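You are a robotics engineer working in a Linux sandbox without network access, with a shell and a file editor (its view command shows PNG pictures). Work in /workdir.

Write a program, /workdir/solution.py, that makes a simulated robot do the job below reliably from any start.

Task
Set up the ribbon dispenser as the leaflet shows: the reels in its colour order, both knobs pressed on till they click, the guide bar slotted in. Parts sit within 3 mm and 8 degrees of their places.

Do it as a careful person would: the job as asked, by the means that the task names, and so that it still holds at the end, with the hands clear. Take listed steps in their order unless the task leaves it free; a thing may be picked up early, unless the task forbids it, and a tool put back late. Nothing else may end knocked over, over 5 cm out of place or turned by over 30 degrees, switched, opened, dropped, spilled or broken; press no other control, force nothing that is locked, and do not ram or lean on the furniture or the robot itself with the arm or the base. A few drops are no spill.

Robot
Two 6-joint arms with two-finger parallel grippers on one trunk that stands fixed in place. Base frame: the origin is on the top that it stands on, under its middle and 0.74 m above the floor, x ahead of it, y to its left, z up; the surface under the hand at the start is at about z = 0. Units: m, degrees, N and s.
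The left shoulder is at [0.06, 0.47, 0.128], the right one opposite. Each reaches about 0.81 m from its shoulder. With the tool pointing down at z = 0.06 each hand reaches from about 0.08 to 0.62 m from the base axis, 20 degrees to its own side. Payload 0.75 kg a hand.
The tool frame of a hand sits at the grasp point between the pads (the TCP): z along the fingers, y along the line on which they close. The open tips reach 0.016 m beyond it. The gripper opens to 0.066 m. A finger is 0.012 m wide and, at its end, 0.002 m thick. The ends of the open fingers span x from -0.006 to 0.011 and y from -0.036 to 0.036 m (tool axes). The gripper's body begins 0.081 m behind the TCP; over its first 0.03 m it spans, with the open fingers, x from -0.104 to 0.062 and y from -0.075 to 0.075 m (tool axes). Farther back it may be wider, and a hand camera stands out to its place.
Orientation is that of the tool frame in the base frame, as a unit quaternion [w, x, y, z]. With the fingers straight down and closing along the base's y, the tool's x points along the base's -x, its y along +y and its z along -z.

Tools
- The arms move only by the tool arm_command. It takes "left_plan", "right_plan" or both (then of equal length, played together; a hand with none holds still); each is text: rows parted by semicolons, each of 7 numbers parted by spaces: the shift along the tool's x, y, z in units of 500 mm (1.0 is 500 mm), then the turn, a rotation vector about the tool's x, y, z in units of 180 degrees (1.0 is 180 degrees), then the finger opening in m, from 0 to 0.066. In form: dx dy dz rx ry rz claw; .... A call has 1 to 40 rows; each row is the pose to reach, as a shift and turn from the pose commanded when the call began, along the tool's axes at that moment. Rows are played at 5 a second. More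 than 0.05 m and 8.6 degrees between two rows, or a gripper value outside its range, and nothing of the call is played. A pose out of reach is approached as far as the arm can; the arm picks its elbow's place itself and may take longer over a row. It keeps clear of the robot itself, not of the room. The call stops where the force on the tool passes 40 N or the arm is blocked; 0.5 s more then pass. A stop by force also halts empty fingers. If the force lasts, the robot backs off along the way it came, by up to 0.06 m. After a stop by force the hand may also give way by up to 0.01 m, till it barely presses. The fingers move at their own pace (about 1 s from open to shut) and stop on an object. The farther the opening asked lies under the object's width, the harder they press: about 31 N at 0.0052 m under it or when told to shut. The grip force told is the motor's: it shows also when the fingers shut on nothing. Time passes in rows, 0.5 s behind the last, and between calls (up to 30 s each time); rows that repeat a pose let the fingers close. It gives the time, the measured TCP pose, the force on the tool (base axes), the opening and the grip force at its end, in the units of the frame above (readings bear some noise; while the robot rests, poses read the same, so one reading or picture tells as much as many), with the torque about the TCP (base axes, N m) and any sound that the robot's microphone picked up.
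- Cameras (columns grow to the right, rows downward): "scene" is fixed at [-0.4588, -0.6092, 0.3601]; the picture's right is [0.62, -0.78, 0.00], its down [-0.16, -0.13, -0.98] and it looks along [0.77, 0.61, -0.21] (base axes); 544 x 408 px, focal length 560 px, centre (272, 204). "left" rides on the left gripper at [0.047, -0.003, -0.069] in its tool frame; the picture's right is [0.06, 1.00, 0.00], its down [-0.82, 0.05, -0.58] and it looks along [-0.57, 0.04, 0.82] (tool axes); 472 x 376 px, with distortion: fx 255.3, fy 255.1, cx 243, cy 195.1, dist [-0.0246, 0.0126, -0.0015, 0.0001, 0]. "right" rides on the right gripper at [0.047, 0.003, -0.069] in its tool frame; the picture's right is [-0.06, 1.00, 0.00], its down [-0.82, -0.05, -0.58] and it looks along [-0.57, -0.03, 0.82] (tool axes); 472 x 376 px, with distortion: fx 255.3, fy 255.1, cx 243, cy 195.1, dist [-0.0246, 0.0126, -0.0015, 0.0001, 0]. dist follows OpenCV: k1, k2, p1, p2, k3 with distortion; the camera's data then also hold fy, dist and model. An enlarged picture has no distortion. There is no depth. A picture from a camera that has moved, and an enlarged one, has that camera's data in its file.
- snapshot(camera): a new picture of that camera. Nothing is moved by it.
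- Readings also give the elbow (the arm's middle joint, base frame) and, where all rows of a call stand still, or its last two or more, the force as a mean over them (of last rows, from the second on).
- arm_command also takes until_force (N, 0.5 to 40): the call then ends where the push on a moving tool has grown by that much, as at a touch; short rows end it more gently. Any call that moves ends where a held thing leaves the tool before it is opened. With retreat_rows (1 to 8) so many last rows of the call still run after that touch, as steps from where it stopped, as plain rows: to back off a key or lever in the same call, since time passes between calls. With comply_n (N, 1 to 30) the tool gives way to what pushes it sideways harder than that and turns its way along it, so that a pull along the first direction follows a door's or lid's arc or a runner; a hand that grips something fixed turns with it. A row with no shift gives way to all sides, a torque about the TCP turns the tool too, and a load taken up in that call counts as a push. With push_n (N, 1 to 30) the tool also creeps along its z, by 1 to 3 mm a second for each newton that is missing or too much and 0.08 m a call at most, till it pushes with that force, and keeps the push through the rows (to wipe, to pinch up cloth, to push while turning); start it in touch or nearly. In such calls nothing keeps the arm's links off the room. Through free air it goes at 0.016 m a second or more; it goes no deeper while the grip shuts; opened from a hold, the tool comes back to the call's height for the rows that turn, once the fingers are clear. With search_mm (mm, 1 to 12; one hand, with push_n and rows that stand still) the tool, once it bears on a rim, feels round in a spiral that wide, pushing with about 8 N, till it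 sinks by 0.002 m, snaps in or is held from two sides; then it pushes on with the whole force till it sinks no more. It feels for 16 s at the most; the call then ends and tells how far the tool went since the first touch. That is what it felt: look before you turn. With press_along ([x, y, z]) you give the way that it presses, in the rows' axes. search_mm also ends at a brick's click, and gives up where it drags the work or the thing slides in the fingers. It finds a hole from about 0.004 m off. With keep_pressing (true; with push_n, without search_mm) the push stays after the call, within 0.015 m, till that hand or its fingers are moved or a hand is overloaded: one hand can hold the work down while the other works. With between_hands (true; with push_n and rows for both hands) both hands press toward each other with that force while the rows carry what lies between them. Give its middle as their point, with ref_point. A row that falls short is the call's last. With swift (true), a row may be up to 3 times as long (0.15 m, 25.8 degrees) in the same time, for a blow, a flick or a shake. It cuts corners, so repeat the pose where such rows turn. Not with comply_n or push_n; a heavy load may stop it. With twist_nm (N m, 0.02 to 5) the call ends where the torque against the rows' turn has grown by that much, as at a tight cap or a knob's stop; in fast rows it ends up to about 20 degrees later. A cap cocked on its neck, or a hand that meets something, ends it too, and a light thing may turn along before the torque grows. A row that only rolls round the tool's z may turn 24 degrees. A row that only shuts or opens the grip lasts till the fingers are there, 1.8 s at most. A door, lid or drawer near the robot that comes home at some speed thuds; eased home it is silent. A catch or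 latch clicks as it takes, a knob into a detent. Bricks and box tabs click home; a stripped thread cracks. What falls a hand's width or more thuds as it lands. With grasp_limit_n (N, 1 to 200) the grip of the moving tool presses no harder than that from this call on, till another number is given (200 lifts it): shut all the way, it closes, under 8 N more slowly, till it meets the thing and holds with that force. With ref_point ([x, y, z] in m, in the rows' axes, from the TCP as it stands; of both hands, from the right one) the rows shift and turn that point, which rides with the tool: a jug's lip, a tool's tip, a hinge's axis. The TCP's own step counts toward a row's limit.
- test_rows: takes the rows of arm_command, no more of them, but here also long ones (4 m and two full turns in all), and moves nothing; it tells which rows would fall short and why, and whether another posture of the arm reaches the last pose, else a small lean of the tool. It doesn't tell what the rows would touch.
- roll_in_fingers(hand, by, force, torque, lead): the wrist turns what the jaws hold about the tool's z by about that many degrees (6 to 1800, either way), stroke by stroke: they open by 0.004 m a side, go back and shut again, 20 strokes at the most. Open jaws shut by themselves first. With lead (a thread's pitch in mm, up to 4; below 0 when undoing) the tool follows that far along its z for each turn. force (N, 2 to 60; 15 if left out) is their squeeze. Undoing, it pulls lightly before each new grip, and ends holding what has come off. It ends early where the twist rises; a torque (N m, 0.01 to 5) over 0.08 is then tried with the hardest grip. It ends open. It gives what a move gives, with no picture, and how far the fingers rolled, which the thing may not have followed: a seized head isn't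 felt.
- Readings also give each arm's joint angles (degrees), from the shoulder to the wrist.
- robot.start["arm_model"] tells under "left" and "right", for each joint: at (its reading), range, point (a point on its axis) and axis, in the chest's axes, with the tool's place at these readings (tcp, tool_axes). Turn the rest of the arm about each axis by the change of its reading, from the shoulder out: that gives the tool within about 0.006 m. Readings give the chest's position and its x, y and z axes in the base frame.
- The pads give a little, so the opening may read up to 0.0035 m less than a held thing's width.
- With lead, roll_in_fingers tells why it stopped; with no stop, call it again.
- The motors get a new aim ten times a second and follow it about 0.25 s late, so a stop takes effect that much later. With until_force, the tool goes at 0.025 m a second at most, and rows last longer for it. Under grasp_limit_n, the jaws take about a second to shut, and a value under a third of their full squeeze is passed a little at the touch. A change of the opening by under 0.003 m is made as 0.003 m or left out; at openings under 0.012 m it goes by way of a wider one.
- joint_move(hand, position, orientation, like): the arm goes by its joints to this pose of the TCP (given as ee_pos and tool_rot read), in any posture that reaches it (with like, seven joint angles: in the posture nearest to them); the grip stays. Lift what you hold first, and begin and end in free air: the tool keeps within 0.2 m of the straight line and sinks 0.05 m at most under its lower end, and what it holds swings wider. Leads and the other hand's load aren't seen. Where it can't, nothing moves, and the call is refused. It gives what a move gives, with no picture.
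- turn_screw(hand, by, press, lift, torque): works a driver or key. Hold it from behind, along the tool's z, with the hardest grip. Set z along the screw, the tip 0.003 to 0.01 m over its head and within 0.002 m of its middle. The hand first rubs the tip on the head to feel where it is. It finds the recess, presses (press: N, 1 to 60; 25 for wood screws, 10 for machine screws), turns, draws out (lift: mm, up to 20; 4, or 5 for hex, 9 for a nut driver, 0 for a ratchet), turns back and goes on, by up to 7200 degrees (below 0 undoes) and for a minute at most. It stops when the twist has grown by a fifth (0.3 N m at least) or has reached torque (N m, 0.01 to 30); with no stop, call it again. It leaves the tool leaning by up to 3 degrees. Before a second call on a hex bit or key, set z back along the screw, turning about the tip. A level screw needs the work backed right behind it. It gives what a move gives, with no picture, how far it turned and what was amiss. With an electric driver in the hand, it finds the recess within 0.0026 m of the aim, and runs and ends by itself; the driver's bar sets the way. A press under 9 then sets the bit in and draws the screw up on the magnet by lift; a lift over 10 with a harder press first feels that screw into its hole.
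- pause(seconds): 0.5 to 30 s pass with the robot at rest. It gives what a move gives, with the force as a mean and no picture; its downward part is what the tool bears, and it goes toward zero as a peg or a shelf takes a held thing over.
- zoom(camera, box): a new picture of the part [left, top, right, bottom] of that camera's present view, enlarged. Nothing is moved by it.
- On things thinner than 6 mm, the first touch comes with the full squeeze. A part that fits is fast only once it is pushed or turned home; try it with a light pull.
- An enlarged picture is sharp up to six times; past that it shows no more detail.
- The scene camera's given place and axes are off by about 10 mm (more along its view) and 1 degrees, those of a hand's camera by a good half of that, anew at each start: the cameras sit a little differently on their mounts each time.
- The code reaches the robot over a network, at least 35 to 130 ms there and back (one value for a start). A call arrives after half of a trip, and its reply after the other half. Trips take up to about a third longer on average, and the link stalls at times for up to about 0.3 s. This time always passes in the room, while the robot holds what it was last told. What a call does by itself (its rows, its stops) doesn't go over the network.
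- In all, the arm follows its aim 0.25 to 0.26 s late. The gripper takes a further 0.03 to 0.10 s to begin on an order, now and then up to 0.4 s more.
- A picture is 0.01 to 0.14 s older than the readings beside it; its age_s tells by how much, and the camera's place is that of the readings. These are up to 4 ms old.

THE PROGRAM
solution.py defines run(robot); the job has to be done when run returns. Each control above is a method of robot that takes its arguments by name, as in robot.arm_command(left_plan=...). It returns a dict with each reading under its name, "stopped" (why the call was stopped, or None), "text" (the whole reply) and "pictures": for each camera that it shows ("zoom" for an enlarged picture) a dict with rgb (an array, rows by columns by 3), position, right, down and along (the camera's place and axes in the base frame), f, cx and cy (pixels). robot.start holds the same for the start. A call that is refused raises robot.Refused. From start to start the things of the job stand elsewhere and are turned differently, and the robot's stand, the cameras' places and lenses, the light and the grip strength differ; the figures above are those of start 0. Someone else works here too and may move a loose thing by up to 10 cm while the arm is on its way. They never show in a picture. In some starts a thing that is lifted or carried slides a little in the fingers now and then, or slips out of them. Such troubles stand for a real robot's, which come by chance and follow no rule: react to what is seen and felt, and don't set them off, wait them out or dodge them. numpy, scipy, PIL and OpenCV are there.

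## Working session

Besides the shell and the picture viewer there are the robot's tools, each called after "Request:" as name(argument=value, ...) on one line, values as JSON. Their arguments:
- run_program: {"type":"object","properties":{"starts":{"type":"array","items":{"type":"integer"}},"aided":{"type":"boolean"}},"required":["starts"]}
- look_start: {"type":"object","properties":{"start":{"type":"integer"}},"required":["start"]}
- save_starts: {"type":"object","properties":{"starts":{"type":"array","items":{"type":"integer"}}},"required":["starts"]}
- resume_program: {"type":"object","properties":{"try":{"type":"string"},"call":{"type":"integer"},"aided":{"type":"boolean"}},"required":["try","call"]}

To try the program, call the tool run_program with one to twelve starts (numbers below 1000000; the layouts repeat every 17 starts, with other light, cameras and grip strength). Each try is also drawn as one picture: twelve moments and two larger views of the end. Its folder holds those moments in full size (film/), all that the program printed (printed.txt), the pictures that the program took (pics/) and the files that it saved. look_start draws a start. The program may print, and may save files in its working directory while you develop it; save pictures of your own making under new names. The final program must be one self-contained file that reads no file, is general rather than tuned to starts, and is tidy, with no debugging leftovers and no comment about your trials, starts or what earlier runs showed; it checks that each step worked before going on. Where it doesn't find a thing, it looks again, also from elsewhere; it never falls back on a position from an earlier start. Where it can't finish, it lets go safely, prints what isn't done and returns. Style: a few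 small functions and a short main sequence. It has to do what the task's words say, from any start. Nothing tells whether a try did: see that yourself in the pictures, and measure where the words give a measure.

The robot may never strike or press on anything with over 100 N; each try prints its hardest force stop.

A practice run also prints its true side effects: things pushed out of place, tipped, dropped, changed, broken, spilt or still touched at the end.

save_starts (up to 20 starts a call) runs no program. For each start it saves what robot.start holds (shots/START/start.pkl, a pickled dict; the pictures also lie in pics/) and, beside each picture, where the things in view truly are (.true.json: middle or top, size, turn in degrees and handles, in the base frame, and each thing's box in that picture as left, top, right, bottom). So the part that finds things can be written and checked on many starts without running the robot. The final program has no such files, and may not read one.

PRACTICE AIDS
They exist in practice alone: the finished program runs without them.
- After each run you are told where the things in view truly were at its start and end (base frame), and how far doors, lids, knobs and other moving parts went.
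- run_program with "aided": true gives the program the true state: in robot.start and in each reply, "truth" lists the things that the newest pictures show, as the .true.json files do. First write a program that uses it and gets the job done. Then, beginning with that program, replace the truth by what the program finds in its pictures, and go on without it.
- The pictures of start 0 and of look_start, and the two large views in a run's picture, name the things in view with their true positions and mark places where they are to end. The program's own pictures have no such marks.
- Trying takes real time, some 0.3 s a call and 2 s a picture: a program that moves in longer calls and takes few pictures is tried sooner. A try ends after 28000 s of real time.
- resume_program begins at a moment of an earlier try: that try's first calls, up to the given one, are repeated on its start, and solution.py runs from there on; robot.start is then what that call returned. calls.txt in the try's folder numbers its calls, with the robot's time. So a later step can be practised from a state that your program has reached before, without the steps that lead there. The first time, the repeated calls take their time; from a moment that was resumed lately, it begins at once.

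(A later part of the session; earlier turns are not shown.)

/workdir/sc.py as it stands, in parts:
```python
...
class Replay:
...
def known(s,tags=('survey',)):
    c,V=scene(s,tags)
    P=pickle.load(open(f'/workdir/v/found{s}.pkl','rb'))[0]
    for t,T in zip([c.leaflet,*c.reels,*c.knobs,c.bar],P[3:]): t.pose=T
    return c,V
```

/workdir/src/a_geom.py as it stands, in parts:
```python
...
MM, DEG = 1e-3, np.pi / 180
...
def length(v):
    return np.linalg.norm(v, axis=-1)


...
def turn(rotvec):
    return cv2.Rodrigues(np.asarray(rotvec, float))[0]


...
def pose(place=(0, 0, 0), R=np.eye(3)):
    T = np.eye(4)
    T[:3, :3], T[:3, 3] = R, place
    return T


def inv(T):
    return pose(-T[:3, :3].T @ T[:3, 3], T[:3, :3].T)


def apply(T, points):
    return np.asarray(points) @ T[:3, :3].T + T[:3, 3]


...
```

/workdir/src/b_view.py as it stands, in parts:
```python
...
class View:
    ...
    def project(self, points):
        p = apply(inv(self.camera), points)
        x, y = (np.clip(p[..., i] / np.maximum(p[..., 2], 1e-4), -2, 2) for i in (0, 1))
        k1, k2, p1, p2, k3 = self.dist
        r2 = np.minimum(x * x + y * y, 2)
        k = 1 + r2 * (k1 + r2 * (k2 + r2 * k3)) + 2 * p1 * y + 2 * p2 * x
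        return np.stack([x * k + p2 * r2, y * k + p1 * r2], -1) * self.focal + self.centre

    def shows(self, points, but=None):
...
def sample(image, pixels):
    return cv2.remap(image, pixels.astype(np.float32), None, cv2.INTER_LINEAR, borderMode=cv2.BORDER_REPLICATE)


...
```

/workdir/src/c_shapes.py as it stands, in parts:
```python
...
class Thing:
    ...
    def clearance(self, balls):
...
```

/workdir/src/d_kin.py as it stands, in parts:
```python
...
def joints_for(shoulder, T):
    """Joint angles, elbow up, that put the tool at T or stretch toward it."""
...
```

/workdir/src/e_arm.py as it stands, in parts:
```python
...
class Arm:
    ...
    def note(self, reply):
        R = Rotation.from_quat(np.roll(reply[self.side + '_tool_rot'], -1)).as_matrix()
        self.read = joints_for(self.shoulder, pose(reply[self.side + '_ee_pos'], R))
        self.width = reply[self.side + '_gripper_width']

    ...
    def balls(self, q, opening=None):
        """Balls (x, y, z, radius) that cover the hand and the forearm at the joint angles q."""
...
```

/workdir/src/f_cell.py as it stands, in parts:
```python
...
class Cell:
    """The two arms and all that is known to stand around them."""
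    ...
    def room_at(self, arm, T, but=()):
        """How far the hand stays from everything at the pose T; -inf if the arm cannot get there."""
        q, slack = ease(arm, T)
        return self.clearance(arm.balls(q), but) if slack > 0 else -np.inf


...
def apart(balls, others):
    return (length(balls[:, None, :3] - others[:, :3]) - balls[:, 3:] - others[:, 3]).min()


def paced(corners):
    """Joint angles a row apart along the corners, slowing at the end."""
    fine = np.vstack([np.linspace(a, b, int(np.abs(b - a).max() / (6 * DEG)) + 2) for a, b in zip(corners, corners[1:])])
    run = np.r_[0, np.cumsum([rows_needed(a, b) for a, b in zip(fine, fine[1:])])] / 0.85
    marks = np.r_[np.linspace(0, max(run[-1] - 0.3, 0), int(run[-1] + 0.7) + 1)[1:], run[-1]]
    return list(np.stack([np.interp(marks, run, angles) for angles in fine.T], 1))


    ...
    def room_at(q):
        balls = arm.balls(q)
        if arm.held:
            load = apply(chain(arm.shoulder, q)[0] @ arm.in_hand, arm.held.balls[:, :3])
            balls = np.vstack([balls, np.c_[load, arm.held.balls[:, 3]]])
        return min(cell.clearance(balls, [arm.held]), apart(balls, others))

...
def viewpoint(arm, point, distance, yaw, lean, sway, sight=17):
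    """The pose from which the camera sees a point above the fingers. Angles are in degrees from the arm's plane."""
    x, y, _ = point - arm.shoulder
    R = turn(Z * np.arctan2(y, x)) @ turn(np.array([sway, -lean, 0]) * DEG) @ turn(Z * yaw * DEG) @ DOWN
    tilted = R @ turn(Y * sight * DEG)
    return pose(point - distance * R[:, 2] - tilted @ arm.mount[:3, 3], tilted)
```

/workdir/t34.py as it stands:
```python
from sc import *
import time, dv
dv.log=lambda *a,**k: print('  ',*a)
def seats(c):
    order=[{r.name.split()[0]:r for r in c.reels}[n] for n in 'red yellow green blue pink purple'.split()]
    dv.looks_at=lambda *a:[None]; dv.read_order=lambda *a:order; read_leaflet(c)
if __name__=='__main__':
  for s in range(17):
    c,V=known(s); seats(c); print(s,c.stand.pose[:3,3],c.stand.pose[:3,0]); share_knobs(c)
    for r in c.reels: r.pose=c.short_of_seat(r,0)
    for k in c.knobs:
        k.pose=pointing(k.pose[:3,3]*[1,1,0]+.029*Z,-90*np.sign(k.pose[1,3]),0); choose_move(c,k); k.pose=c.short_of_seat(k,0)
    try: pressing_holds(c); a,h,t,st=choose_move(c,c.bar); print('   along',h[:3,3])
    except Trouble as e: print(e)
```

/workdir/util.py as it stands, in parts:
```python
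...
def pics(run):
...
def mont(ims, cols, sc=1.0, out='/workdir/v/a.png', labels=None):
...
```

```bash
cd /workdir && cat src/j_main.py src/x_dev.py; cat mk.sh ed.py res.py util.py; cat src/y5.py src/y6.py src/y7.py
```

```text
# ---------------------------------------------------------------- the job

def put_aside(cell, arm):
    """Set the held part down on a free spot of the table."""
    part = arm.held
    if cell.off_seat(part)[1] < 6:
        bring(cell, arm, part.depth + 10)
    arm.reach(nudged(arm.tool, 0.03 * Z))
    for _, T in sorted(resting_places(cell, part), key=lambda place: place[0] + 3 * length((place[1] - arm.tool)[:3, 3])):
        if best_turn(cell, arm, part, arm.in_hand, [T], 6)[1] is not None:
            return set_down(cell, arm, T)


def free_hands(cell):
    """Leave what the hands hold where it is safe, draw them back and park them."""
    for arm in cell.arms:
        arm.push = 0 * X
        with suppress(Trouble):
            if arm.held and arm.width > arm.held.width / 3 and not cell.engaged(arm.held):
                put_aside(cell, arm)
        with suppress(Trouble):
            arm.held = None
            arm.grip(min(arm.width + 0.012, OPEN))
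            if arm.tool[2, 3] < 0.2:
                arm.reach(backed(arm.tool, 0.06))
    for arm in cell.arms:
        with suppress(Trouble, arm.robot.Refused):
            arm.claw = OPEN
            arm.take_over()
            park(cell, arm)


def assemble(cell):
    """Do the leaflet's steps in their order, passing over those that are done."""
    for reel in cell.reels * 2:
        place(cell, reel)
    share_knobs(cell)
    for knob in cell.knobs:
        place(cell, knob)
    if not clicked(cell):
        press_knobs(cell)
        save(cell)  # dev
    place(cell, cell.bar)


def undone(cell):
    return [f'the {part.name} is not in its place' for part in cell.parts if not cell.seated(part, 1.5)] \
        + ['the knobs have not both clicked'] * (not clicked(cell))


def run(robot):
    cell = begin(robot)  # dev: cell = Cell(robot)
    for attempt in range(12):
        try:
            free_hands(cell)
            if cell.bar.seat is None:
                get_bearings(cell)
                read_leaflet(cell)
                save(cell)  # dev
            elif attempt:  # dev: else:
                look_again(cell, SURVEY + SECOND_SURVEY * any(part.pose is None for part in cell.parts))
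            assemble(cell)
        except (Trouble, robot.Refused) as trouble:
            log('TROUBLE', trouble)  # dev
            print('Trying again:', trouble)
        if not undone(cell):
            break
    free_hands(cell)
    print('Not done: ' + '; '.join(undone(cell)) if undone(cell) else 'The dispenser is set up.')


import pickle, time, traceback
np.set_printoptions(precision=3, suppress=True, linewidth=170)
U6 = np.r_[[MM] * 3, [DEG] * 3]
class Rec:
    it = None
    def __init__(s, robot):
        s.r = robot; s.start = robot.start; s.Refused = robot.Refused; s.f = open('log.pkl', 'wb'); s.last = robot.start; s.n = 0; s.np = len(robot.start.get('pictures', {})) - 1
        s.t = open('log.txt', 'w'); Rec.it = s
        pickle.dump(('start', {}, robot.start), s.f)
    def note(s, k, v):
        pickle.dump(('note', k, v), s.f); s.f.flush()
    def __getattr__(s, name):
        def call(**kw):
            r = getattr(s.r, name)(**kw); s.n += 1; s.np += len(r.get('pictures', {}))
            if 'left_ee_pos' in r: s.last = r
            pickle.dump((name, kw, r), s.f); s.f.flush()
            for line in r['text'].splitlines():
                if any(w in line.lower() for w in ('sound', 'click', 'thud', 'heard')): log('  SOUND', line[:200])
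            return r
        return call
def log(*a, show=None):
    s = Rec.it; print('%4.0fs c%d p%d' % (s.last['time_s'], s.n, s.np), *a, file=s.t, flush=True)
    if show: s.note('show', (s.np, [(t.name, T) for t, T in show]))
_look = Arm.look
def look(self, *a, **k):
    v = _look(self, *a, **k); Rec.it.note('view', (Rec.it.np, dict(camera=v.camera, gains=self.gains, masks=[m.pose for m in v.masks], tool=self.tool, things=[(t.name, t.pose) for t in self.things])))
    return v
Arm.look = look
def save(cell):
    Rec.it.note('cell', (Rec.it.n, dict(arms=[{k: v for k, v in vars(a).items() if k not in ('robot', 'things', 'held')} for a in cell.arms],
        things=[{k: v for k, v in vars(t).items() if k in ('name', 'pose', 'seat', 'way', 'depth', 'slack')} for t in cell.things])))
    log('SAVE')
def restore(robot):
    import base64, zlib
    d = pickle.loads(zlib.decompress(base64.b64decode(STATE)))
    def init(self, robot, side, things):
        vars(self).update(d['arms'][side == 'right'], robot=robot, things=things, held=None)
    Arm.__init__ = init; cell = Cell(robot)
    cell.things += [Thing('board', BOARD, wood, BOARD + RAILS) for t in d['things'] if t['name'] == 'board']
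    for t, v in zip(cell.things, d['things']): vars(t).update(v)
    cell.reels.sort(key=lambda reel: abs(reel.seat[0, 3]))
    return cell
def begin(robot):
    robot = Rec(robot)
    if 'STATE' in globals(): return restore(robot)
    return Cell(robot)
_zoom = Arm.zoom
def zoom(self, view, *a):
    v = _zoom(self, view, *a)
    if v is not view: Rec.it.note('view', (Rec.it.np, dict(camera=v.camera, gains=self.gains, masks=[m.pose for m in v.masks], tool=self.tool, things=[(t.name, t.pose) for t in self.things])))
    return v
Arm.zoom = zoom
#!/bin/bash
# usage: mk.sh [experiment]
cd /workdir; cat src/[a-w]_*.py src/x_dev.py ${1:+src/$1.py} > solution.py; python -c "import ast;ast.parse(open('/workdir/solution.py').read())"
def sub(f,*pairs):
    f='/workdir/src/'+f+'.py'; s=open(f).read()
    for a,b in zip(pairs[::2],pairs[1::2]):
        assert s.count(a)==1,(f,s.count(a),a[:70]); s=s.replace(a,b)
    open(f,'w').write(s)
def cut(f,start,end,new):
    f='/workdir/src/'+f+'.py'; s=open(f).read(); assert s.count(start)==1,(f,s.count(start),start); a=s.index(start); b=s.index(end,a+1) if end else len(s)
    open(f,'w').write(s[:a]+new+s[b:])
"""res.py run start [call] exp : build solution.py resuming from the cell saved at that call (lists saves without a call)"""
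from util import *
import sys, base64, zlib, subprocess
run=(int(sys.argv[1]),int(sys.argv[2])); S={v[0]:v[1] for n,kw,v in load(run) if n=='note' and kw=='cell'}
if len(sys.argv)<4: print(list(S)); sys.exit()
subprocess.run(['./mk.sh',sys.argv[4]])
open('solution.py','a').write('\nSTATE=%r\nCALL=%d\n'%(base64.b64encode(zlib.compress(pickle.dumps(S[int(sys.argv[3])]))),int(sys.argv[3])))
import os; os.environ["OPENBLAS_NUM_THREADS"]="1"; os.environ["OMP_NUM_THREADS"]="1"
import pickle, numpy as np, cv2, glob
np.set_printoptions(precision=4, suppress=True, linewidth=170)
def rdir(run):
    if isinstance(run,tuple): return '/workdir/runs/%03d_start%d' % run
    return sorted(glob.glob('/workdir/runs/%03d_*' % run))[0]
import functools
@functools.lru_cache(6)
def load(run):
    out=[]
    with open(rdir(run)+'/log.pkl','rb') as f:
        while True:
            try: out.append(pickle.load(f))
            except Exception: break
    return out
def pics(run):
    out=[]; last=None; tag=None
    for n,kw,r in load(run):
        if n=='note':
            if kw=='tag': tag=r
            continue
        if 'left_ee_pos' in r: last=r
        for c,p in r.get('pictures',{}).items():
            p=dict(p); p['cam']=kw.get('camera',c); p['zoom']=c=='zoom'; p['read']=last; p['truth']=r.get('truth'); p['tag']=tag; out.append(p)
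    return out
def mont(ims, cols, sc=1.0, out='/workdir/v/a.png', labels=None):
    ims=[cv2.resize(np.ascontiguousarray(i),None,fx=sc,fy=sc,interpolation=cv2.INTER_AREA if sc<1 else cv2.INTER_CUBIC) for i in ims]
    H=max(i.shape[0] for i in ims); W=max(i.shape[1] for i in ims)
    M=np.zeros(((len(ims)+cols-1)//cols*H,cols*W,3),np.uint8)
    for k,i in enumerate(ims):
        r,c=divmod(k,cols)
        M[r*H:r*H+i.shape[0],c*W:c*W+i.shape[1]]=i if i.ndim==3 else i[...,None]
        cv2.putText(M,str(labels[k] if labels is not None else k),(c*W+3,r*H+H-6),0,0.45,(255,255,0),1)
    cv2.imwrite(out,M[...,::-1])
def run(robot):
    robot = Rec(robot); cell = Cell(robot)
    for arm in cell.arms: arm.take_over()
    park(cell, *cell.arms); robot.snapshot(camera='scene')
    robot.note('tag', 'cal'); calibrate(cell)
    robot.note('cal', {a.side: dict(errors=a.errors, mount=a.mount, told_mount=a.told_mount, shoulder=a.shoulder) for a in cell.arms}); robot.note('stand', cell.stand.pose)
    robot.note('tag', 'survey'); park(cell, *cell.arms)
    for spot in SURVEY:
        travel(cell, {arm: mirrored(arm, *spot) for arm in cell.arms})
        for arm in cell.arms: arm.look()
    robot.note('tag', 'leaflet'); arm = cell.arms[1]
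    c = [t for t in robot.snapshot(camera='right')['truth'] + robot.start['truth'] if 'leaflet' in t['name']][0]['centre']
    travel(cell, {arm: pose((c[0] - 0.2, c[1] - 0.1, 0.26), DOWN @ turn(Y * -30 * DEG))}); arm.look()
    robot.zoom(camera='right', box=[120, 0, 330, 168])
def run(robot):
    cell = begin(robot)
    for reel in cell.reels:
        if max(np.abs(off_seat(cell, reel))) < 5: continue
        try:
            arm = fetch(cell, reel); thread(cell, arm); print(reel.name, 'ok'); save(cell)
        except Trouble as e:
            log('TROUBLE', e); print(reel.name, e); break
def run(robot):
    cell = begin(robot)
    a, b = cell.knobs
    if (a.pose - b.pose)[:3, 3] @ cell.stand.pose[:3, 0] > 0:
        a.pose, b.pose = b.pose, a.pose
    try:
        for knob in cell.knobs * ('STATE' not in globals()):
            examine(cell, knob); arm = fetch(cell, knob); insert(cell, arm, 7); let_go(arm)
        save(cell)
        for knob in cell.knobs: knob.pose = cell.stand.pose @ nudged(knob.seat, -5 * MM * unit(knob.way_in))
        park(cell, *cell.arms)
        for knob, (arm, hold, turned) in zip(cell.knobs, paired_grips(cell)):
            grasp(cell, arm, knob, hold, turned); watch(cell, arm, 2)
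        goals = {arm: short_of_seat(cell, arm, 0) for arm in cell.arms}
        log('PRESS')
        for force in list(range(0, 31, 3)) + [20, 10, 0]:
            for arm in cell.arms: arm.push = force * cell.stand.pose[:3, :3] @ unit(arm.held.way_in)
            play({arm: arm.line(T) for arm, T in goals.items()}); r = Rec.it.last
            log('F', force, 'apart %.1f' % (length((cell.arms[0].tool - cell.arms[1].tool)[:3, 3]) / MM), *[(gap(T, arm.tool) / U6).round(1) for arm, T in goals.items()], r['left_force'], r['right_force'])
        for arm in cell.arms: watch(cell, arm, 2)
        for arm in cell.arms: let_go(arm)
    except Trouble as e:
        log('TROUBLE', e); print(e)
```

```bash
cd /workdir; cat t40.py; cat t32.py; cat t35.py; ls runs | tail -30
```

```text
"""offline views of a run with the final calibration: views_of(run, ks)"""
from sh import *
def notes(run,kind): return {x[0]:x[1] for n,kw,x in load(run) if n=='note' and kw==kind}
def views_of(run,ks,things=None):
    P=pics(run); N=notes(run,'view'); C=list(notes(run,'cell').values())[0]; out=[]
    for k in ks:
        v,_=getview(run,k); side=P[k]['cam']; a=C['arms'][side=='right']; r=P[k]['read']
        R=Rotation.from_quat(np.roll(r[side+'_tool_rot'],-1)).as_matrix(); rd=joints_for(a['shoulder'],pose(r[side+'_ee_pos'],R))
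        cam=chain(a['shoulder'],rd+a['errors']+FLEX*own_load(rd))[0]@a['mount']
        w=View(P[k],cam,v.masks,v.things if things is None else things,a['gains']); w.truth=v.truth; out.append(w)
    return out
if __name__=='__main__':
    ims=[]
    for s in (18,19,25,33):
        V=views_of((17,s),range(14,24)); tr=[t for v in V for t in v.truth if t['name']=='guide bar'][0]; c=np.array(tr['centre'])
        V=sorted([v for v in V if v.shows(c[None])[0]],key=lambda v:length(v.eye-c))
        for v in V[:2]:
            ims+=[draw(v,None,sc=0.8),cv2.resize((brown(v.rgb)*255).astype(np.uint8),None,fx=0.8,fy=0.8)]
    mont(ims,4)
from t27 import *
def cell_of(run,which=-1):
    L=load(run); d=[v[1] for n,kw,v in L if n=='note' and kw=='cell'][which]
    def init(self, robot, side, things): vars(self).update(d['arms'][side == 'right'], robot=robot, things=things, held=None)
    Arm.__init__=init; cell=Cell(None)
    cell.things += [Thing('board', BOARD, wood, BOARD + RAILS) for t in d['things'] if t['name'] == 'board']
    for t, v in zip(cell.things, d['things']): vars(t).update(v)
    cell.reels.sort(key=lambda reel: abs(reel.seat[0, 3]))
    return cell
if __name__=='__main__':
  for s in (0,12,5):
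    c=cell_of((14,s)); R=[r for n,kw,r in load((14,s)) if n=='arm_command']
    for r in R[-9:]:
        for a in c.arms: a.note(r)
        A,B=[a.balls(a.read) for a in c.arms]; D=length(A[:,None,:3]-B[:,:3])-A[:,3:]-B[:,3]; i,j=np.unravel_index(D.argmin(),D.shape)
        print(s,round(D.min()/MM),(apply(inv(chain(c.arms[0].shoulder,c.arms[0].read)[0]),A[i,:3])/MM).round(),(apply(inv(chain(c.arms[1].shoulder,c.arms[1].read)[0]),B[j,:3])/MM).round(),[(inv(c.stand.pose)@a.tool)[:3,2].round(2) for a in c.arms],r['left_force'],r['right_force'])
    print(R[-2]['text'][:300].split('\n')[0])
from t34 import *
for s in (0,1,3,6,15,10):
    c,V=known(s); seats(c); print(s,c.stand.pose[:3,3],c.leaflet.pose[:3,3]); share_knobs(c)
    for r in c.reels+c.knobs: r.pose=c.short_of_seat(r,0)
    try:
        for k,(a,h) in zip(c.knobs,pressing_holds(c)):
            for T in (c.short_of_seat(k,0)@inv(h),c.short_of_seat(k,10)@inv(h),backed(c.short_of_seat(k,10)@inv(h),.06)):
                q=joints_for(a.shoulder,T); print(a.side,(q/DEG).round(),{t.name:round(t.clearance(a.balls(q,.001))/MM) for t in c.things if t.pose is not None and t.clearance(a.balls(q,.001))<.03})
    except Trouble as e: print(e)
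    for g in grips(c,c.bar,c.seat_poses(c.bar))[:3]:
        _,a,h,t=g; q=joints_for(a.shoulder,c.short_of_seat(c.bar,0)@t@inv(h)); B=a.balls(q,c.bar.opening)
        print(round(g[0],1),a.side,h[:3,3],(q/DEG).round(),{t.name:round(t.clearance(B)/MM) for t in c.things if t.pose is not None and t.clearance(B)<.012})
    choose_move(c,c.bar)
010_start12
010_start5
010_start6
011_start0
011_start12
011_start5
012_start12
013_start0
013_start12
013_start5
014_start0
014_start12
014_start5
015_start0
016_start0
016_start12
016_start5
016_start6
017_start18
017_start19
017_start20
017_start21
017_start23
017_start24
017_start25
017_start26
017_start27
017_start28
017_start30
017_start33
```

```bash
cd /workdir && cat sh.py sc.py dv.py t37.py; ls shots | head -30; cat shots/0/pics/000_scene.true.json | head -c 3000
```

```text
"""sh.py run start p1 p2 ... [-s scale] [-c cols] [-r]: show pictures with the fits logged for them"""
from sc import *
import sys
def shapes(name):
    w=name.split()[-1]
    if w=='reel': return Thing(name,REEL,COLOURS[name.split()[0]],[REEL_HULL])
    return {'knob':Thing(name,KNOB,brown,KNOB[:1]),'bar':Thing(name,BAR,brown),'stand':Thing(name,STAND,wood),'board':Thing(name,BOARD,wood),'leaflet':Thing(name,LEAFLET,wood,[LEAFLET_HULL])}.get(w)
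def getview(run,k):
    L=load(run); P=pics(run); d=[v[1] for n,kw,v in L if n=='note' and kw=='view' and v[0]==k]
    if not d: v=View(P[k],camera_of(P[k]),[]); v.truth=P[k]['truth']; v.pic=P[k]; return v,[]
    d=d[0]; things=[]
    for n,T in d['things']:
        t=shapes(n)
        if t: t.pose=T; things.append(t)
    v=View(P[k],d['camera'],[Thing('f',[m],T=T) for m,T in zip(FINGER_MASKS.values(),d['masks'])],things,d['gains']); v.tool=d['tool']; v.truth=P[k]['truth']; v.pic=P[k]
    S=[(min([t for t in things if t.name==n],key=lambda t:9 if t.pose is None else length((t.pose-T)[:3,3])),T) for nn,kw,x in L if nn=='note' and kw=='show' and x[0]==k for n,T in x[1] if T is not None]
    return v,S
if __name__=='__main__':
    a=sys.argv[1:]; opt=lambda k,d: type(d)([a.pop(a.index(k)+1),a.remove(k)][0]) if k in a else d
    sc=opt('-s',1.0); cols=opt('-c',4); raw=opt('-r',0); run=(int(a[0]),int(a[1])); ims=[]; K=[]
    for k in a[2:]: K+=range(int(k.split('-')[0]),int(k.split('-')[-1])+1)
    for k in K:
        v,S=getview(run,k); im=draw(v,None,sc=sc)
        for t,T in S*(not raw): draw(v,t,T,im,sc)
        ims.append(im)
    mont(ims,min(cols,len(ims)),labels=K)
from dv import *
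import sv
def draw(view, thing, T=None, im=None, sc=1):
    if im is None: im=cv2.resize(np.clip(view.rgb,0,255).astype(np.uint8),None,fx=sc,fy=sc,interpolation=cv2.INTER_CUBIC)
    if thing is None: return im
    if T is None: T=thing.pose
    if T is None: return im
    P,N,S=outline(view,thing,T)
    for u,s in zip(view.project(P),S):
        cv2.circle(im,tuple(np.rint(((u+.5)*sc-.5)*16).astype(int)),8,(0,255,0) if abs(s)>.9 else (255,0,255),-1,cv2.LINE_AA,4)
    return im
def crop(v,thing,T,sc=4,r=35):
    im=draw(v,thing,T,sc=sc); u=(v.project(T[:3,3])+.5)*sc
    return cv2.getRectSubPix(im,(2*r*sc,2*r*sc),(float(int(u[0]))+.5,float(int(u[1]))+.5))
class Replay:
    def __init__(s,run): s.L=load(run); s.start=s.L[0][2]
    def snapshot(s,camera): return dict(pictures={camera:s.p})
def view_of(c,p):
    a=c.arms[p['cam']=='right']; a.note(p['read']); a.robot.p=p; return a.look()
def scene(s,tags=('survey',)):
    run=(8 if s in (0,5,6,7,8,9) else 9,s); c=Cell(Replay(run)); d=pickle.load(open(f'/workdir/v/cal{s}.pkl','rb'))
    for a in c.arms:
        for k,v in d['cal'][a.side].items(): setattr(a,k,v)
    c.stand.pose=d['stand']; c.things+=[Thing('board',BOARD,wood,BOARD+RAILS,T=T) for T in d['boards']]; c.unseen.pose=None
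    V=[view_of(c,p) for p in pics(run) if p['tag'] in tags and not p['zoom']]
    A=c.stand.pose@inv(sv.tpose(sv.tr(s,'stand')[0],0))
    c.truth=[dict(t,at=apply(A,t['centre'])) for t in sv.SV[s]['truth']]
    return c,V
def known(s,tags=('survey',)):
    c,V=scene(s,tags)
    P=pickle.load(open(f'/workdir/v/found{s}.pkl','rb'))[0]
    for t,T in zip([c.leaflet,*c.reels,*c.knobs,c.bar],P[3:]): t.pose=T
    return c,V
import glob
from util import *
for f in sorted(glob.glob('/workdir/src/[a-w]_*.py')): exec(compile(open(f).read(),f,'exec'))
U6=np.r_[[MM]*3,[DEG]*3]
def draw(view, solids, T, im=None, sc=1):
    if im is None: im=cv2.resize(np.clip(view.rgb,0,255).astype(np.uint8),None,fx=sc,fy=sc,interpolation=cv2.INTER_CUBIC)
    if T is None: return im
    P,N,S=outline(view,solids,T)
    for u,s in zip(view.project(P),S):
        cv2.circle(im,tuple(np.rint(((u+.5)*sc-.5)*16).astype(int)),10,(0,255,0) if abs(s)>.9 else (255,0,255),-1,cv2.LINE_AA,4)
    return im
def thing(p,name): return [t for t in p['truth'] if name in t['name']]
class Fake:
    def __init__(s,start): s.start=start
def log(*a,**k): pass
"""t37.py run start word...: true moves (>12 mm) of things"""
from sh import *
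import sys
run=(int(sys.argv[1]),int(sys.argv[2])); last={}
for k,p in enumerate(pics(run)):
    seen={}
    for t in p['truth'] or []:
        if 'centre' not in t: continue
        c=np.array(t['centre']); seen[t['name']]=seen.get(t['name'],0)+1; n=t['name']+str(seen[t['name']])
        if any(w in n for w in sys.argv[3:]) and (n not in last or length(c-last[n])>0.02): print(k,n,c,t.get('yaw'),t.get('tilt')); last[n]=c
0
1
10
11
12
13
14
15
16
2
3
4
5
6
7
8
9
{"time_s": 0.0, "things": [{"name": "dispenser stand", "centre": [0.293, 0.051, 0.051], "size": [0.224, 0.116, 0.102], "yaw": -88.0, "tilt": 0, "foot_top_z": [0.0, 0.102], "box": [184, 212, 317, 291]}, {"name": "ribbon reel", "centre": [0.375, 0.477, 0.042], "size": [0.022, 0.054, 0.054], "yaw": 132.0, "tilt": 0, "foot_top_z": [0.015, 0.069], "box": [131, 197, 144, 220]}, {"name": "ribbon reel", "centre": [0.377, -0.143, 0.042], "size": [0.022, 0.054, 0.054], "yaw": -49.0, "tilt": 0, "foot_top_z": [0.015, 0.069], "box": [355, 239, 374, 270]}, {"name": "ribbon reel", "centre": [0.237, 0.474, 0.042], "size": [0.022, 0.054, 0.054], "yaw": -138.0, "tilt": 0, "foot_top_z": [0.015, 0.069], "box": [75, 208, 102, 234]}, {"name": "ribbon reel", "centre": [0.3, -0.414, 0.011], "size": [0.022, 0.054, 0.054], "yaw": 129.0, "tilt": 90, "foot_top_z": [0.0, 0.022]}, {"name": "ribbon reel", "centre": [0.329, 0.387, 0.043], "size": [0.022, 0.054, 0.054], "yaw": -107.0, "tilt": 5, "foot_top_z": [0.014, 0.072], "box": [133, 205, 160, 230]}, {"name": "ribbon reel", "centre": [0.358, -0.264, 0.042], "size": [0.022, 0.054, 0.054], "yaw": 176.0, "tilt": 0, "foot_top_z": [0.015, 0.069], "box": [406, 253, 444, 290]}, {"name": "guide bar", "centre": [0.184, -0.219, 0.028], "size": [0.2, 0.006, 0.026], "yaw": -95.0, "tilt": 0, "foot_top_z":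 [0.015, 0.041], "box": [289, 283, 408, 339]}, {"name": "end knob", "centre": [0.257, 0.294, 0.029], "size": [0.028, 0.028, 0.023], "yaw": -2.0, "tilt": 90, "foot_top_z": [0.015, 0.043], "box": [140, 230, 157, 245]}, {"name": "end knob", "centre": [0.245, -0.154, 0.029], "size": [0.028, 0.028, 0.023], "yaw": 175.0, "tilt": 90, "foot_top_z": [0.015, 0.044], "box": [318, 275, 338, 295]}, {"name": "ribbon dispenser leaflet", "centre": [0.519, 0.061, 0.133], "size": [0.42, 0.193, 0.265], "yaw": -91.0, "tilt": 0, "foot_top_z": [0.0, 0.265], "box": [214, 113, 423, 271]}, {"name": "reel and bar board", "centre": [0.263, -0.226, 0.013], "size": [0.27, 0.22, 0.025], "yaw": -95.0, "tilt": 0, "foot_top_z": [0.0, 0.025], "box": [261, 264, 472, 367]}, {"name": "reel board", "centre": [0.284, 0.363, 0.01], "size": [0.27, 0.22, 0.02], "yaw": -93.0, "tilt": 0, "foot_top_z": [0.0, 0.02], "box": [60, 217, 218, 263]}]}
```

```bash
cd /workdir
cat > t41.py <<'E'
from sc import *
ims=[];lab=[]
for s in range(17):
    c,V=known(s); T=c.bar.pose
    if T[2,2]<0: T=T@pose(R=turn(X*np.pi))
    def score(v):
        e=apply(inv(T),v.eye); return abs(e[1])/length(e)**2*v.shows(apply(T,c.bar.balls[:,:3]),c.bar).mean()
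    v=max(V,key=score); sg=np.sign(apply(inv(T),v.eye)[1])
    g=np.stack(np.meshgrid(np.arange(-110,110,.5),3*sg,np.arange(22,-22,-.5),indexing='ij'),-1)[:,0].transpose(1,0,2)*MM
    ims.append(np.clip(sample(v.rgb,v.project(apply(T,g))),0,255).astype(np.uint8)); lab.append(s)
mont(ims,3,labels=lab)
E
python t41.py 2>&1 | head -20
```

```text
(no output)
```

View /workdir/v/a.png

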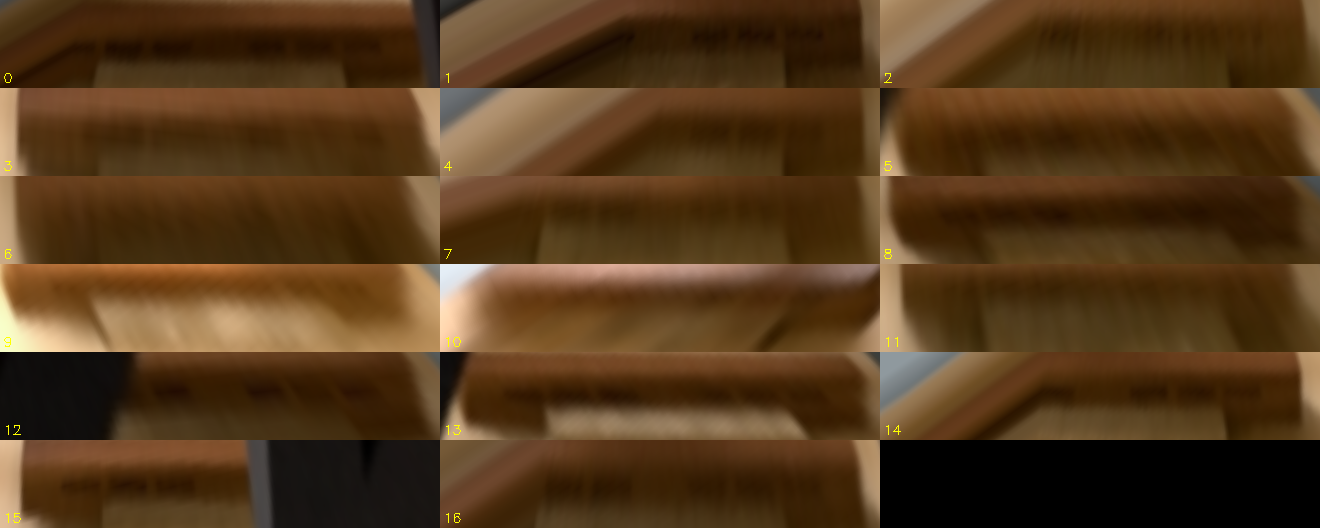

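```bash
cd /workdir && head -12 runs/017_start27/log.txt; echo; grep -n TROUBLE runs/017_start{18,30,33}/log.txt | cut -c1-140 | head -50; cat t34.py | head -30; cat t27.py | head -20
```

```text
  16s c10 p4 TROUBLE no clear way for the left arm
  29s c19 p6 TROUBLE no clear way for the left arm
  43s c29 p8 TROUBLE no clear way for the left arm
  57s c38 p10 TROUBLE no clear way for the left arm
  72s c48 p12 TROUBLE no clear way for the left arm
  85s c57 p14 TROUBLE no clear way for the left arm
 100s c67 p16 TROUBLE no clear way for the left arm
 114s c76 p18 TROUBLE no clear way for the left arm
 129s c86 p20 TROUBLE no clear way for the left arm
 142s c95 p22 TROUBLE no clear way for the left arm
 157s c105 p24 TROUBLE no clear way for the left arm
 171s c114 p26 TROUBLE no clear way for the left arm

runs/017_start18/log.txt:166: 280s c195 p97 TROUBLE the pink reel is not where it was
runs/017_start18/log.txt:403: 641s c483 p253 TROUBLE the knob did not go in
runs/017_start18/log.txt:520: 814s c640 p341 TROUBLE the knob did not go in
runs/017_start18/log.txt:606: 949s c766 p410 TROUBLE the knob did not go in
runs/017_start18/log.txt:698:1118s c897 p469 TROUBLE the guide bar has not been found
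runs/017_start18/log.txt:710:1175s c940 p491 TROUBLE the guide bar has not been found
runs/017_start18/log.txt:722:1235s c979 p513 TROUBLE the guide bar has not been found
runs/017_start18/log.txt:734:1296s c1018 p535 TROUBLE the guide bar has not been found
runs/017_start18/log.txt:746:1355s c1057 p557 TROUBLE the guide bar has not been found
runs/017_start18/log.txt:758:1414s c1096 p579 TROUBLE the guide bar has not been found
runs/017_start18/log.txt:770:1477s c1135 p601 TROUBLE the guide bar has not been found
runs/017_start18/log.txt:782:1536s c1174 p623 TROUBLE the guide bar has not been found
runs/017_start30/log.txt:345: 480s c389 p199 TROUBLE the knob is not where it was
runs/017_start30/log.txt:470: 680s c539 p263 TROUBLE the grip on the guide bar failed
runs/017_start30/log.txt:483: 728s c567 p276 TROUBLE the guide bar is gone from where it was
runs/017_start30/log.txt:496: 798s c609 p299 TROUBLE the guide bar is gone from where it was
runs/017_start30/log.txt:509: 867s c651 p322 TROUBLE the guide bar is gone from where it was
runs/017_start30/log.txt:522: 936s c693 p345 TROUBLE no grip on the guide bar
runs/017_start30/log.txt:535: 984s c720 p358 TROUBLE the guide bar is gone from where it was
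runs/017_start30/log.txt:548:1053s c762 p381 TROUBLE the guide bar is gone from where it was
runs/017_start30/log.txt:561:1122s c804 p404 TROUBLE the guide bar is gone from where it was
runs/017_start30/log.txt:574:1192s c846 p427 TROUBLE no grip on the guide bar
runs/017_start30/log.txt:587:1240s c873 p440 TROUBLE no grip on the guide bar
runs/017_start30/log.txt:600:1288s c900 p453 TROUBLE the guide bar is gone from where it was
runs/017_start33/log.txt:165: 339s c242 p125 TROUBLE the yellow reel is not where it was
runs/017_start33/log.txt:176: 436s c289 p150 TROUBLE the yellow reel is not where it was
runs/017_start33/log.txt:397: 760s c575 p306 TROUBLE the stand is not where it was
runs/017_start33/log.txt:543: 947s c736 p382 TROUBLE the guide bar has not been found
runs/017_start33/log.txt:561:1044s c793 p409 TROUBLE the grip on the guide bar failed
runs/017_start33/log.txt:595:1115s c841 p431 TROUBLE the guide bar has not been found
runs/017_start33/log.txt:613:1198s c891 p456 TROUBLE the grip on the guide bar failed
runs/017_start33/log.txt:625:1230s c917 p468 TROUBLE the guide bar has not been found
runs/017_start33/log.txt:643:1325s c971 p495 TROUBLE the grip on the guide bar failed
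runs/017_start33/log.txt:655:1356s c997 p507 TROUBLE the guide bar has not been found
runs/017_start33/log.txt:673:1454s c1051 p534 TROUBLE the grip on the guide bar failed
runs/017_start33/log.txt:685:1485s c1077 p546 TROUBLE the guide bar has not been found
from sc import *
import time, dv
dv.log=lambda *a,**k: print('  ',*a)
def seats(c):
    order=[{r.name.split()[0]:r for r in c.reels}[n] for n in 'red yellow green blue pink purple'.split()]
    dv.looks_at=lambda *a:[None]; dv.read_order=lambda *a:order; read_leaflet(c)
if __name__=='__main__':
  for s in range(17):
    c,V=known(s); seats(c); print(s,c.stand.pose[:3,3],c.stand.pose[:3,0]); share_knobs(c)
    for r in c.reels: r.pose=c.short_of_seat(r,0)
    for k in c.knobs:
        k.pose=pointing(k.pose[:3,3]*[1,1,0]+.029*Z,-90*np.sign(k.pose[1,3]),0); choose_move(c,k); k.pose=c.short_of_seat(k,0)
    try: pressing_holds(c); a,h,t,st=choose_move(c,c.bar); print('   along',h[:3,3])
    except Trouble as e: print(e)
from sc import *
import sys
Q=lambda p,q: pose(p,Rotation.from_quat(np.roll(q,-1)).as_matrix())
def calls(run,side):
    L=load(run); sh=np.add(L[0][2]['chest position'],L[0][2]['arm_model'][side]['point'][1]); A=None; prev=None
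    for i,(n,kw,r) in enumerate([l for l in L if l[0]!='note']):
        if n=='joint_move' and kw['hand']==side: A=Q(kw['position'],kw['orientation']); R=[A]
        elif n=='arm_command' and side+'_plan' in kw:
            rows=[np.array(x.split(),float) for x in kw[side+'_plan'].split(';')]; R=[A@pose(row[:3]*.5,turn(row[3:6]*np.pi)) for row in rows]; A=R[-1]
        else: continue
        M=Q(r[side+'_ee_pos'],r[side+'_tool_rot']); q=joints_for(sh,M)
        yield i,np.array([joints_for(sh,T) for T in R]),q if prev is None else prev,q,r
        prev=q
        if r['stopped']: A=M
if __name__=='__main__':
    run=(int(sys.argv[1]),int(sys.argv[2])); side=sys.argv[3]
    for i,R,q0,q,r in calls(run,side):
        if int(sys.argv[4])<=i<=int(sys.argv[5]):
            S=SAG*own_load(q); f=lambda v:' '.join('%5.2f'%x for x in v/DEG)
            print(i,len(R),'pre',f(R[max(-3,-len(R))]+S-q0),'| cmd',f(R[-1]+S-q0),'| moved',f(q-q0),'| lag',f(R[-1]+S-q),r[side+'_force'])
```

```bash
cd /workdir && python sh.py 17 27 0-4 -s 0.7 -c 3 -r 1 2>&1 | head
```

```text
(no output)
```

View /workdir/v/a.png

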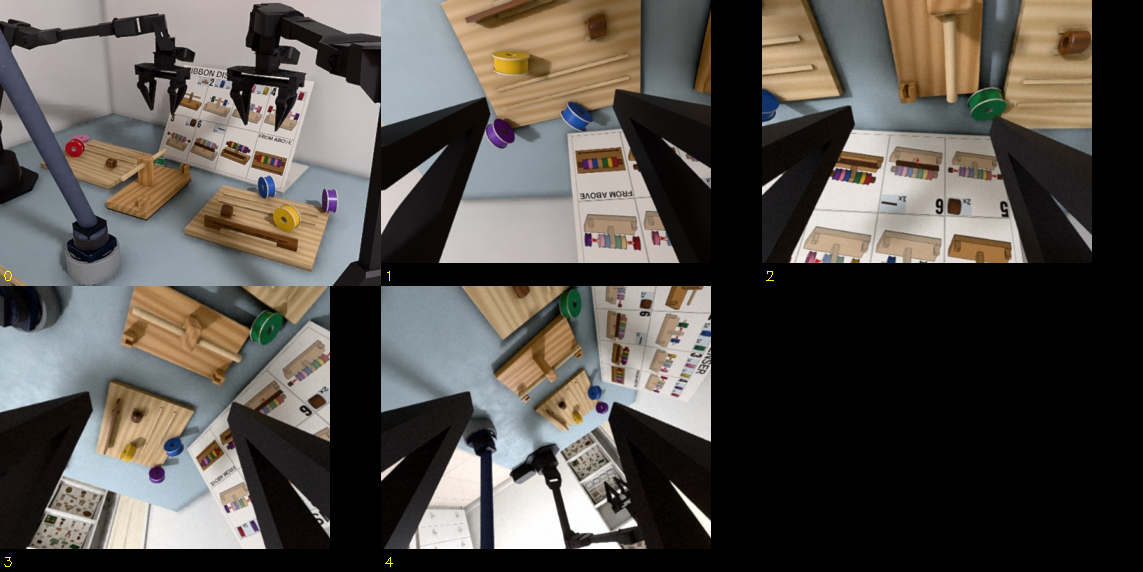

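```bash
cd /workdir && cat > t42.py <<'E'
from sc import *
import dv
run=(17,27); c=Cell(Replay(run)); P=pics(run); a=c.arms[0]
for b in c.arms: b.note(P[4]['read'])
st=[t for t in P[0]['truth'] if 'stand' in t['name']][0]; print(st)
guess=pose((*st['centre'][:2],0))
yaw,lean,sway=-130,10,15
for more in range(lean,60,5):
    T=viewpoint(a, apply(guess, 0.04 * Z), 0.36 / np.cos(np.hypot(more, sway) * DEG), yaw, more, sway)
    print(more,T[:3,3],c.room_at(a,T),(joints_for(a.shoulder,T)/DEG).round())
    if c.room_at(a,T)>0.02: break
print((a.q/DEG).round())
for q in paced([a.q,joints_for(a.shoulder,T)]):
    B=a.balls(q); print((q/DEG).round(),{t.name:round(t.clearance(B)/MM) for t in c.things if t.pose is not None and t.clearance(B)<.03}, round(apart(B,c.arms[1].balls(c.arms[1].q))/MM))
E
python t42.py 2>&1 | head -50
```

```text
{'name': 'dispenser stand', 'centre': [0.277, 0.101, 0.051], 'size': [0.224, 0.116, 0.102], 'yaw': 9.0, 'tilt': 0, 'foot_top_z': [0.0, 0.102]}
10 [0.1567 0.1122 0.3254] 0.06661966554380933 [-93.  -2. -10.  35.  97. 103.]
[ -3. -45.  16. -25.  98. 107.]
[-11. -42.  13. -20.  98. 106.] {} 618
[-18. -38.  11. -15.  98. 106.] {'walls': 19} 603
[-25. -35.   9. -11.  98. 106.] {'walls': 10} 584
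[-32. -31.   7.  -6.  98. 105.] {'walls': 6} 562
[-39. -28.   5.  -1.  98. 105.] {'walls': 7} 537
[-46. -24.   3.   3.  98. 105.] {'walls': 12} 510
[-53. -21.   2.   8.  98. 105.] {'walls': 20} 483
[-59. -18.  -0.  12.  97. 104.] {} 458
[-66. -15.  -2.  17.  97. 104.] {} 435
[-72. -12.  -4.  21.  97. 104.] {} 411
[-79.  -9.  -6.  26.  97. 104.] {} 393
[-85.  -5.  -8.  30.  97. 103.] {} 373
[-91.  -2.  -9.  34.  97. 103.] {} 361
[-93.  -2. -10.  35.  97. 103.] {} 359
```

```bash
cd /workdir && sed -n '158,172p;322,403p' runs/017_start18/log.txt | grep -v miss | cut -c1-150
```

```text
 268s c190 p94   inspect blue reel 0.38 [0.5 1.3]
 268s c190 p94   inspect yellow reel 0.41 [-1.2  0.4]
 268s c190 p94   absent knob 0.00
 268s c190 p94   absent knob 0.00
 268s c190 p94   inspect guide bar -inf False
 268s c190 p94 SAVE
 273s c192 p95 move pink reel left cost 4.0 pitch -40 False
 280s c195 p97   see 0.00 [-1.3 -3.9  4.6 -1.9 -5.1  0. ]
 280s c195 p97 TROUBLE the pink reel is not where it was
 327s c234 p119   stand 0.68 [ 0.9  0.2 -1.7  0.2 -0.1  0.3]
 327s c234 p119   inspect green reel 0.50 [-1.4  1.7]
 327s c234 p119   inspect blue reel 0.38 [0.6 1.4]
 327s c234 p119   inspect yellow reel 0.41 [-1.3  0.6]
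 327s c234 p119   absent knob 0.00
 327s c234 p119   absent knob 0.00
 579s c407 p208   inspect blue reel 0.37 [0.3 1.3]
 579s c407 p208   inspect yellow reel 0.44 [-1.2  0.3]
 579s c407 p208   inspect pink reel 0.37 [-0.1  1.2]
 579s c407 p208   inspect red reel 0.34 [0.5 1.4]
 579s c407 p208   inspect purple reel 0.30 [-0.2  1.4]
 579s c407 p208   absent knob 0.00
 579s c407 p208   absent knob 0.00
 579s c407 p208   inspect guide bar -inf False
 579s c407 p208 SAVE
 588s c413 p211   examine 0.47 0.78 hole 0.15 -0.5298698227385571
 588s c413 p211 move knob right cost 4.2 pitch 180 False
 594s c416 p213   see 0.78 [ 0.3  0.3 -0.  -0.6 -0.  -0.1]
 595s c419 p215   see 0.73 [-0.3 -0.1  0.7  0.1  0.   0.1]
 598s c421 p215   grip 0.0265 [-1.2  0.5 -0.8  0.2  0.   0.3]
 600s c424 p217   hold 0.88 [-0.  0.  0. -0.  0. -0.]
 605s c427 p219   hold 0.64 [-0.  0.  0. -0. -0.  0.]
 605s c427 p219   stand 0.56 [-1.1 -0.   1.3 -0.4  0.2 -0.3]
 605s c427 p219   off [24.2 59.3]
 607s c430 p221   hold 0.51 [ 0. -0. -0. -0. -0.  0.]
 607s c430 p221   stand 0.70 [-0.1 -0.2 -0.4  0.  -0.2  0. ]
 607s c430 p221   off [27.4  1.5]
 610s c434 p223   hold 0.54 [-0.  0.  0. -0. -0. -0.]
 610s c434 p223   stand 0.61 [ 0.2  0.2  0.2  0.  -0.   0. ]
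 610s c434 p223   off [14.3  0.3]
 612s c437 p225   hold 0.53 [ 0.6  0.  -0.6  0.  -1.5  0.7]
 612s c437 p225   stand 0.61 [-0.4 -0.6  0.1 -0.   0.1 -0.3]
 612s c437 p225   off [12.9  1.2]
 614s c440 p227   hold 0.58 [-0.  0.  0.  0.  0.  0.]
 614s c440 p227   stand 0.63 [-0.7 -1.1 -0.2  0.  -0.1 -0.3]
 614s c440 p227   off [12.6  1.3]
 616s c443 p229   hold 0.49 [-0.4 -0.   0.4 -0.   2.4 -0.5]
 616s c443 p229   stand 0.79 [ 0.  -0.5 -0.1 -0.1 -0.  -0.3]
 616s c443 p229   off [27.9  0.9]
 618s c447 p231   hold 0.59 [ 0. -0. -0. -0.  0. -0.]
 618s c447 p231   stand 0.62 [ 0.2  0.4 -0.   0.1  0.  -0. ]
 618s c447 p231   off [14.8  1. ]
 620s c450 p233   hold 0.53 [ 0.4  0.  -0.4  0.  -2.   0.5]
 620s c450 p233   stand 0.61 [-0.4 -0.8  0.1 -0.1  0.  -0.1]
 620s c450 p233   off [12.4  0.8]
 622s c453 p235   hold 0.58 [ 0.  0. -0. -0.  0. -0.]
 622s c453 p235   stand 0.61 [-0.3 -0.7 -0.1  0.  -0.1 -0.4]
 622s c453 p235   off [12.   0.7]
 624s c456 p237   hold 0.48 [-0.3 -0.   0.4 -0.   2.  -0.4]
 624s c456 p237   stand 0.78 [-0.3 -0.4  0.  -0.   0.  -0.1]
 624s c456 p237   off [27.2  1.6]
 627s c460 p239   hold 0.56 [ 0. -0.  0.  0.  0.  0.]
 627s c460 p239   stand 0.62 [-0.1  0.2  0.   0.1  0.   0.1]
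 627s c460 p239   off [16.9  1.3]
 628s c463 p241   hold 0.56 [ 0.  0.  0.  0. -0. -0.]
 628s c463 p241   stand 0.69 [ 0.1 -0.2 -0.2  0.  -0.  -0. ]
 628s c463 p241   off [27.5  1.4]
 631s c467 p243   hold 0.61 [ 0.  0. -0.  0. -0. -0.]
 631s c467 p243   stand 0.62 [-0.   0.   0.1  0.   0.  -0. ]
 631s c467 p243   off [16.2  0.4]
 633s c470 p245   hold 0.62 [ 0. -0. -0.  0.  0.  0.]
 633s c470 p245   stand 0.60 [-0.3 -0.7  0.3 -0.  -0.1 -0.4]
 633s c470 p245   off [12.7  0.8]
 635s c473 p247   hold 0.61 [ 0.  0.  0. -0.  0.  0.]
 635s c473 p247   stand 0.61 [-1.6 -1.8 -0.2 -0.   0.  -1.1]
 635s c473 p247   off [12.1  0.1]
 637s c476 p249   hold 0.53 [ 0.  0.  0. -0.  0.  0.]
 637s c476 p249   stand 0.72 [-0.4 -0.8 -0.2 -0.1 -0.  -0.2]
 637s c476 p249   off [28.3  0.8]
 639s c480 p251   hold 0.61 [ 0.  0. -0.  0. -0.  0.]
 639s c480 p251   stand 0.62 [ 0.3  0.3 -0.2  0.1 -0.1  0. ]
 639s c480 p251   off [14.6  0.4]
 641s c483 p253   hold 0.60 [ 0.  0. -0. -0.  0.  0.]
 641s c483 p253   stand 0.64 [ 0.2  0.   0.1 -0.  -0.  -0.1]
 641s c483 p253   off [13.   1.8]
 641s c483 p253 TROUBLE the knob did not go in
```

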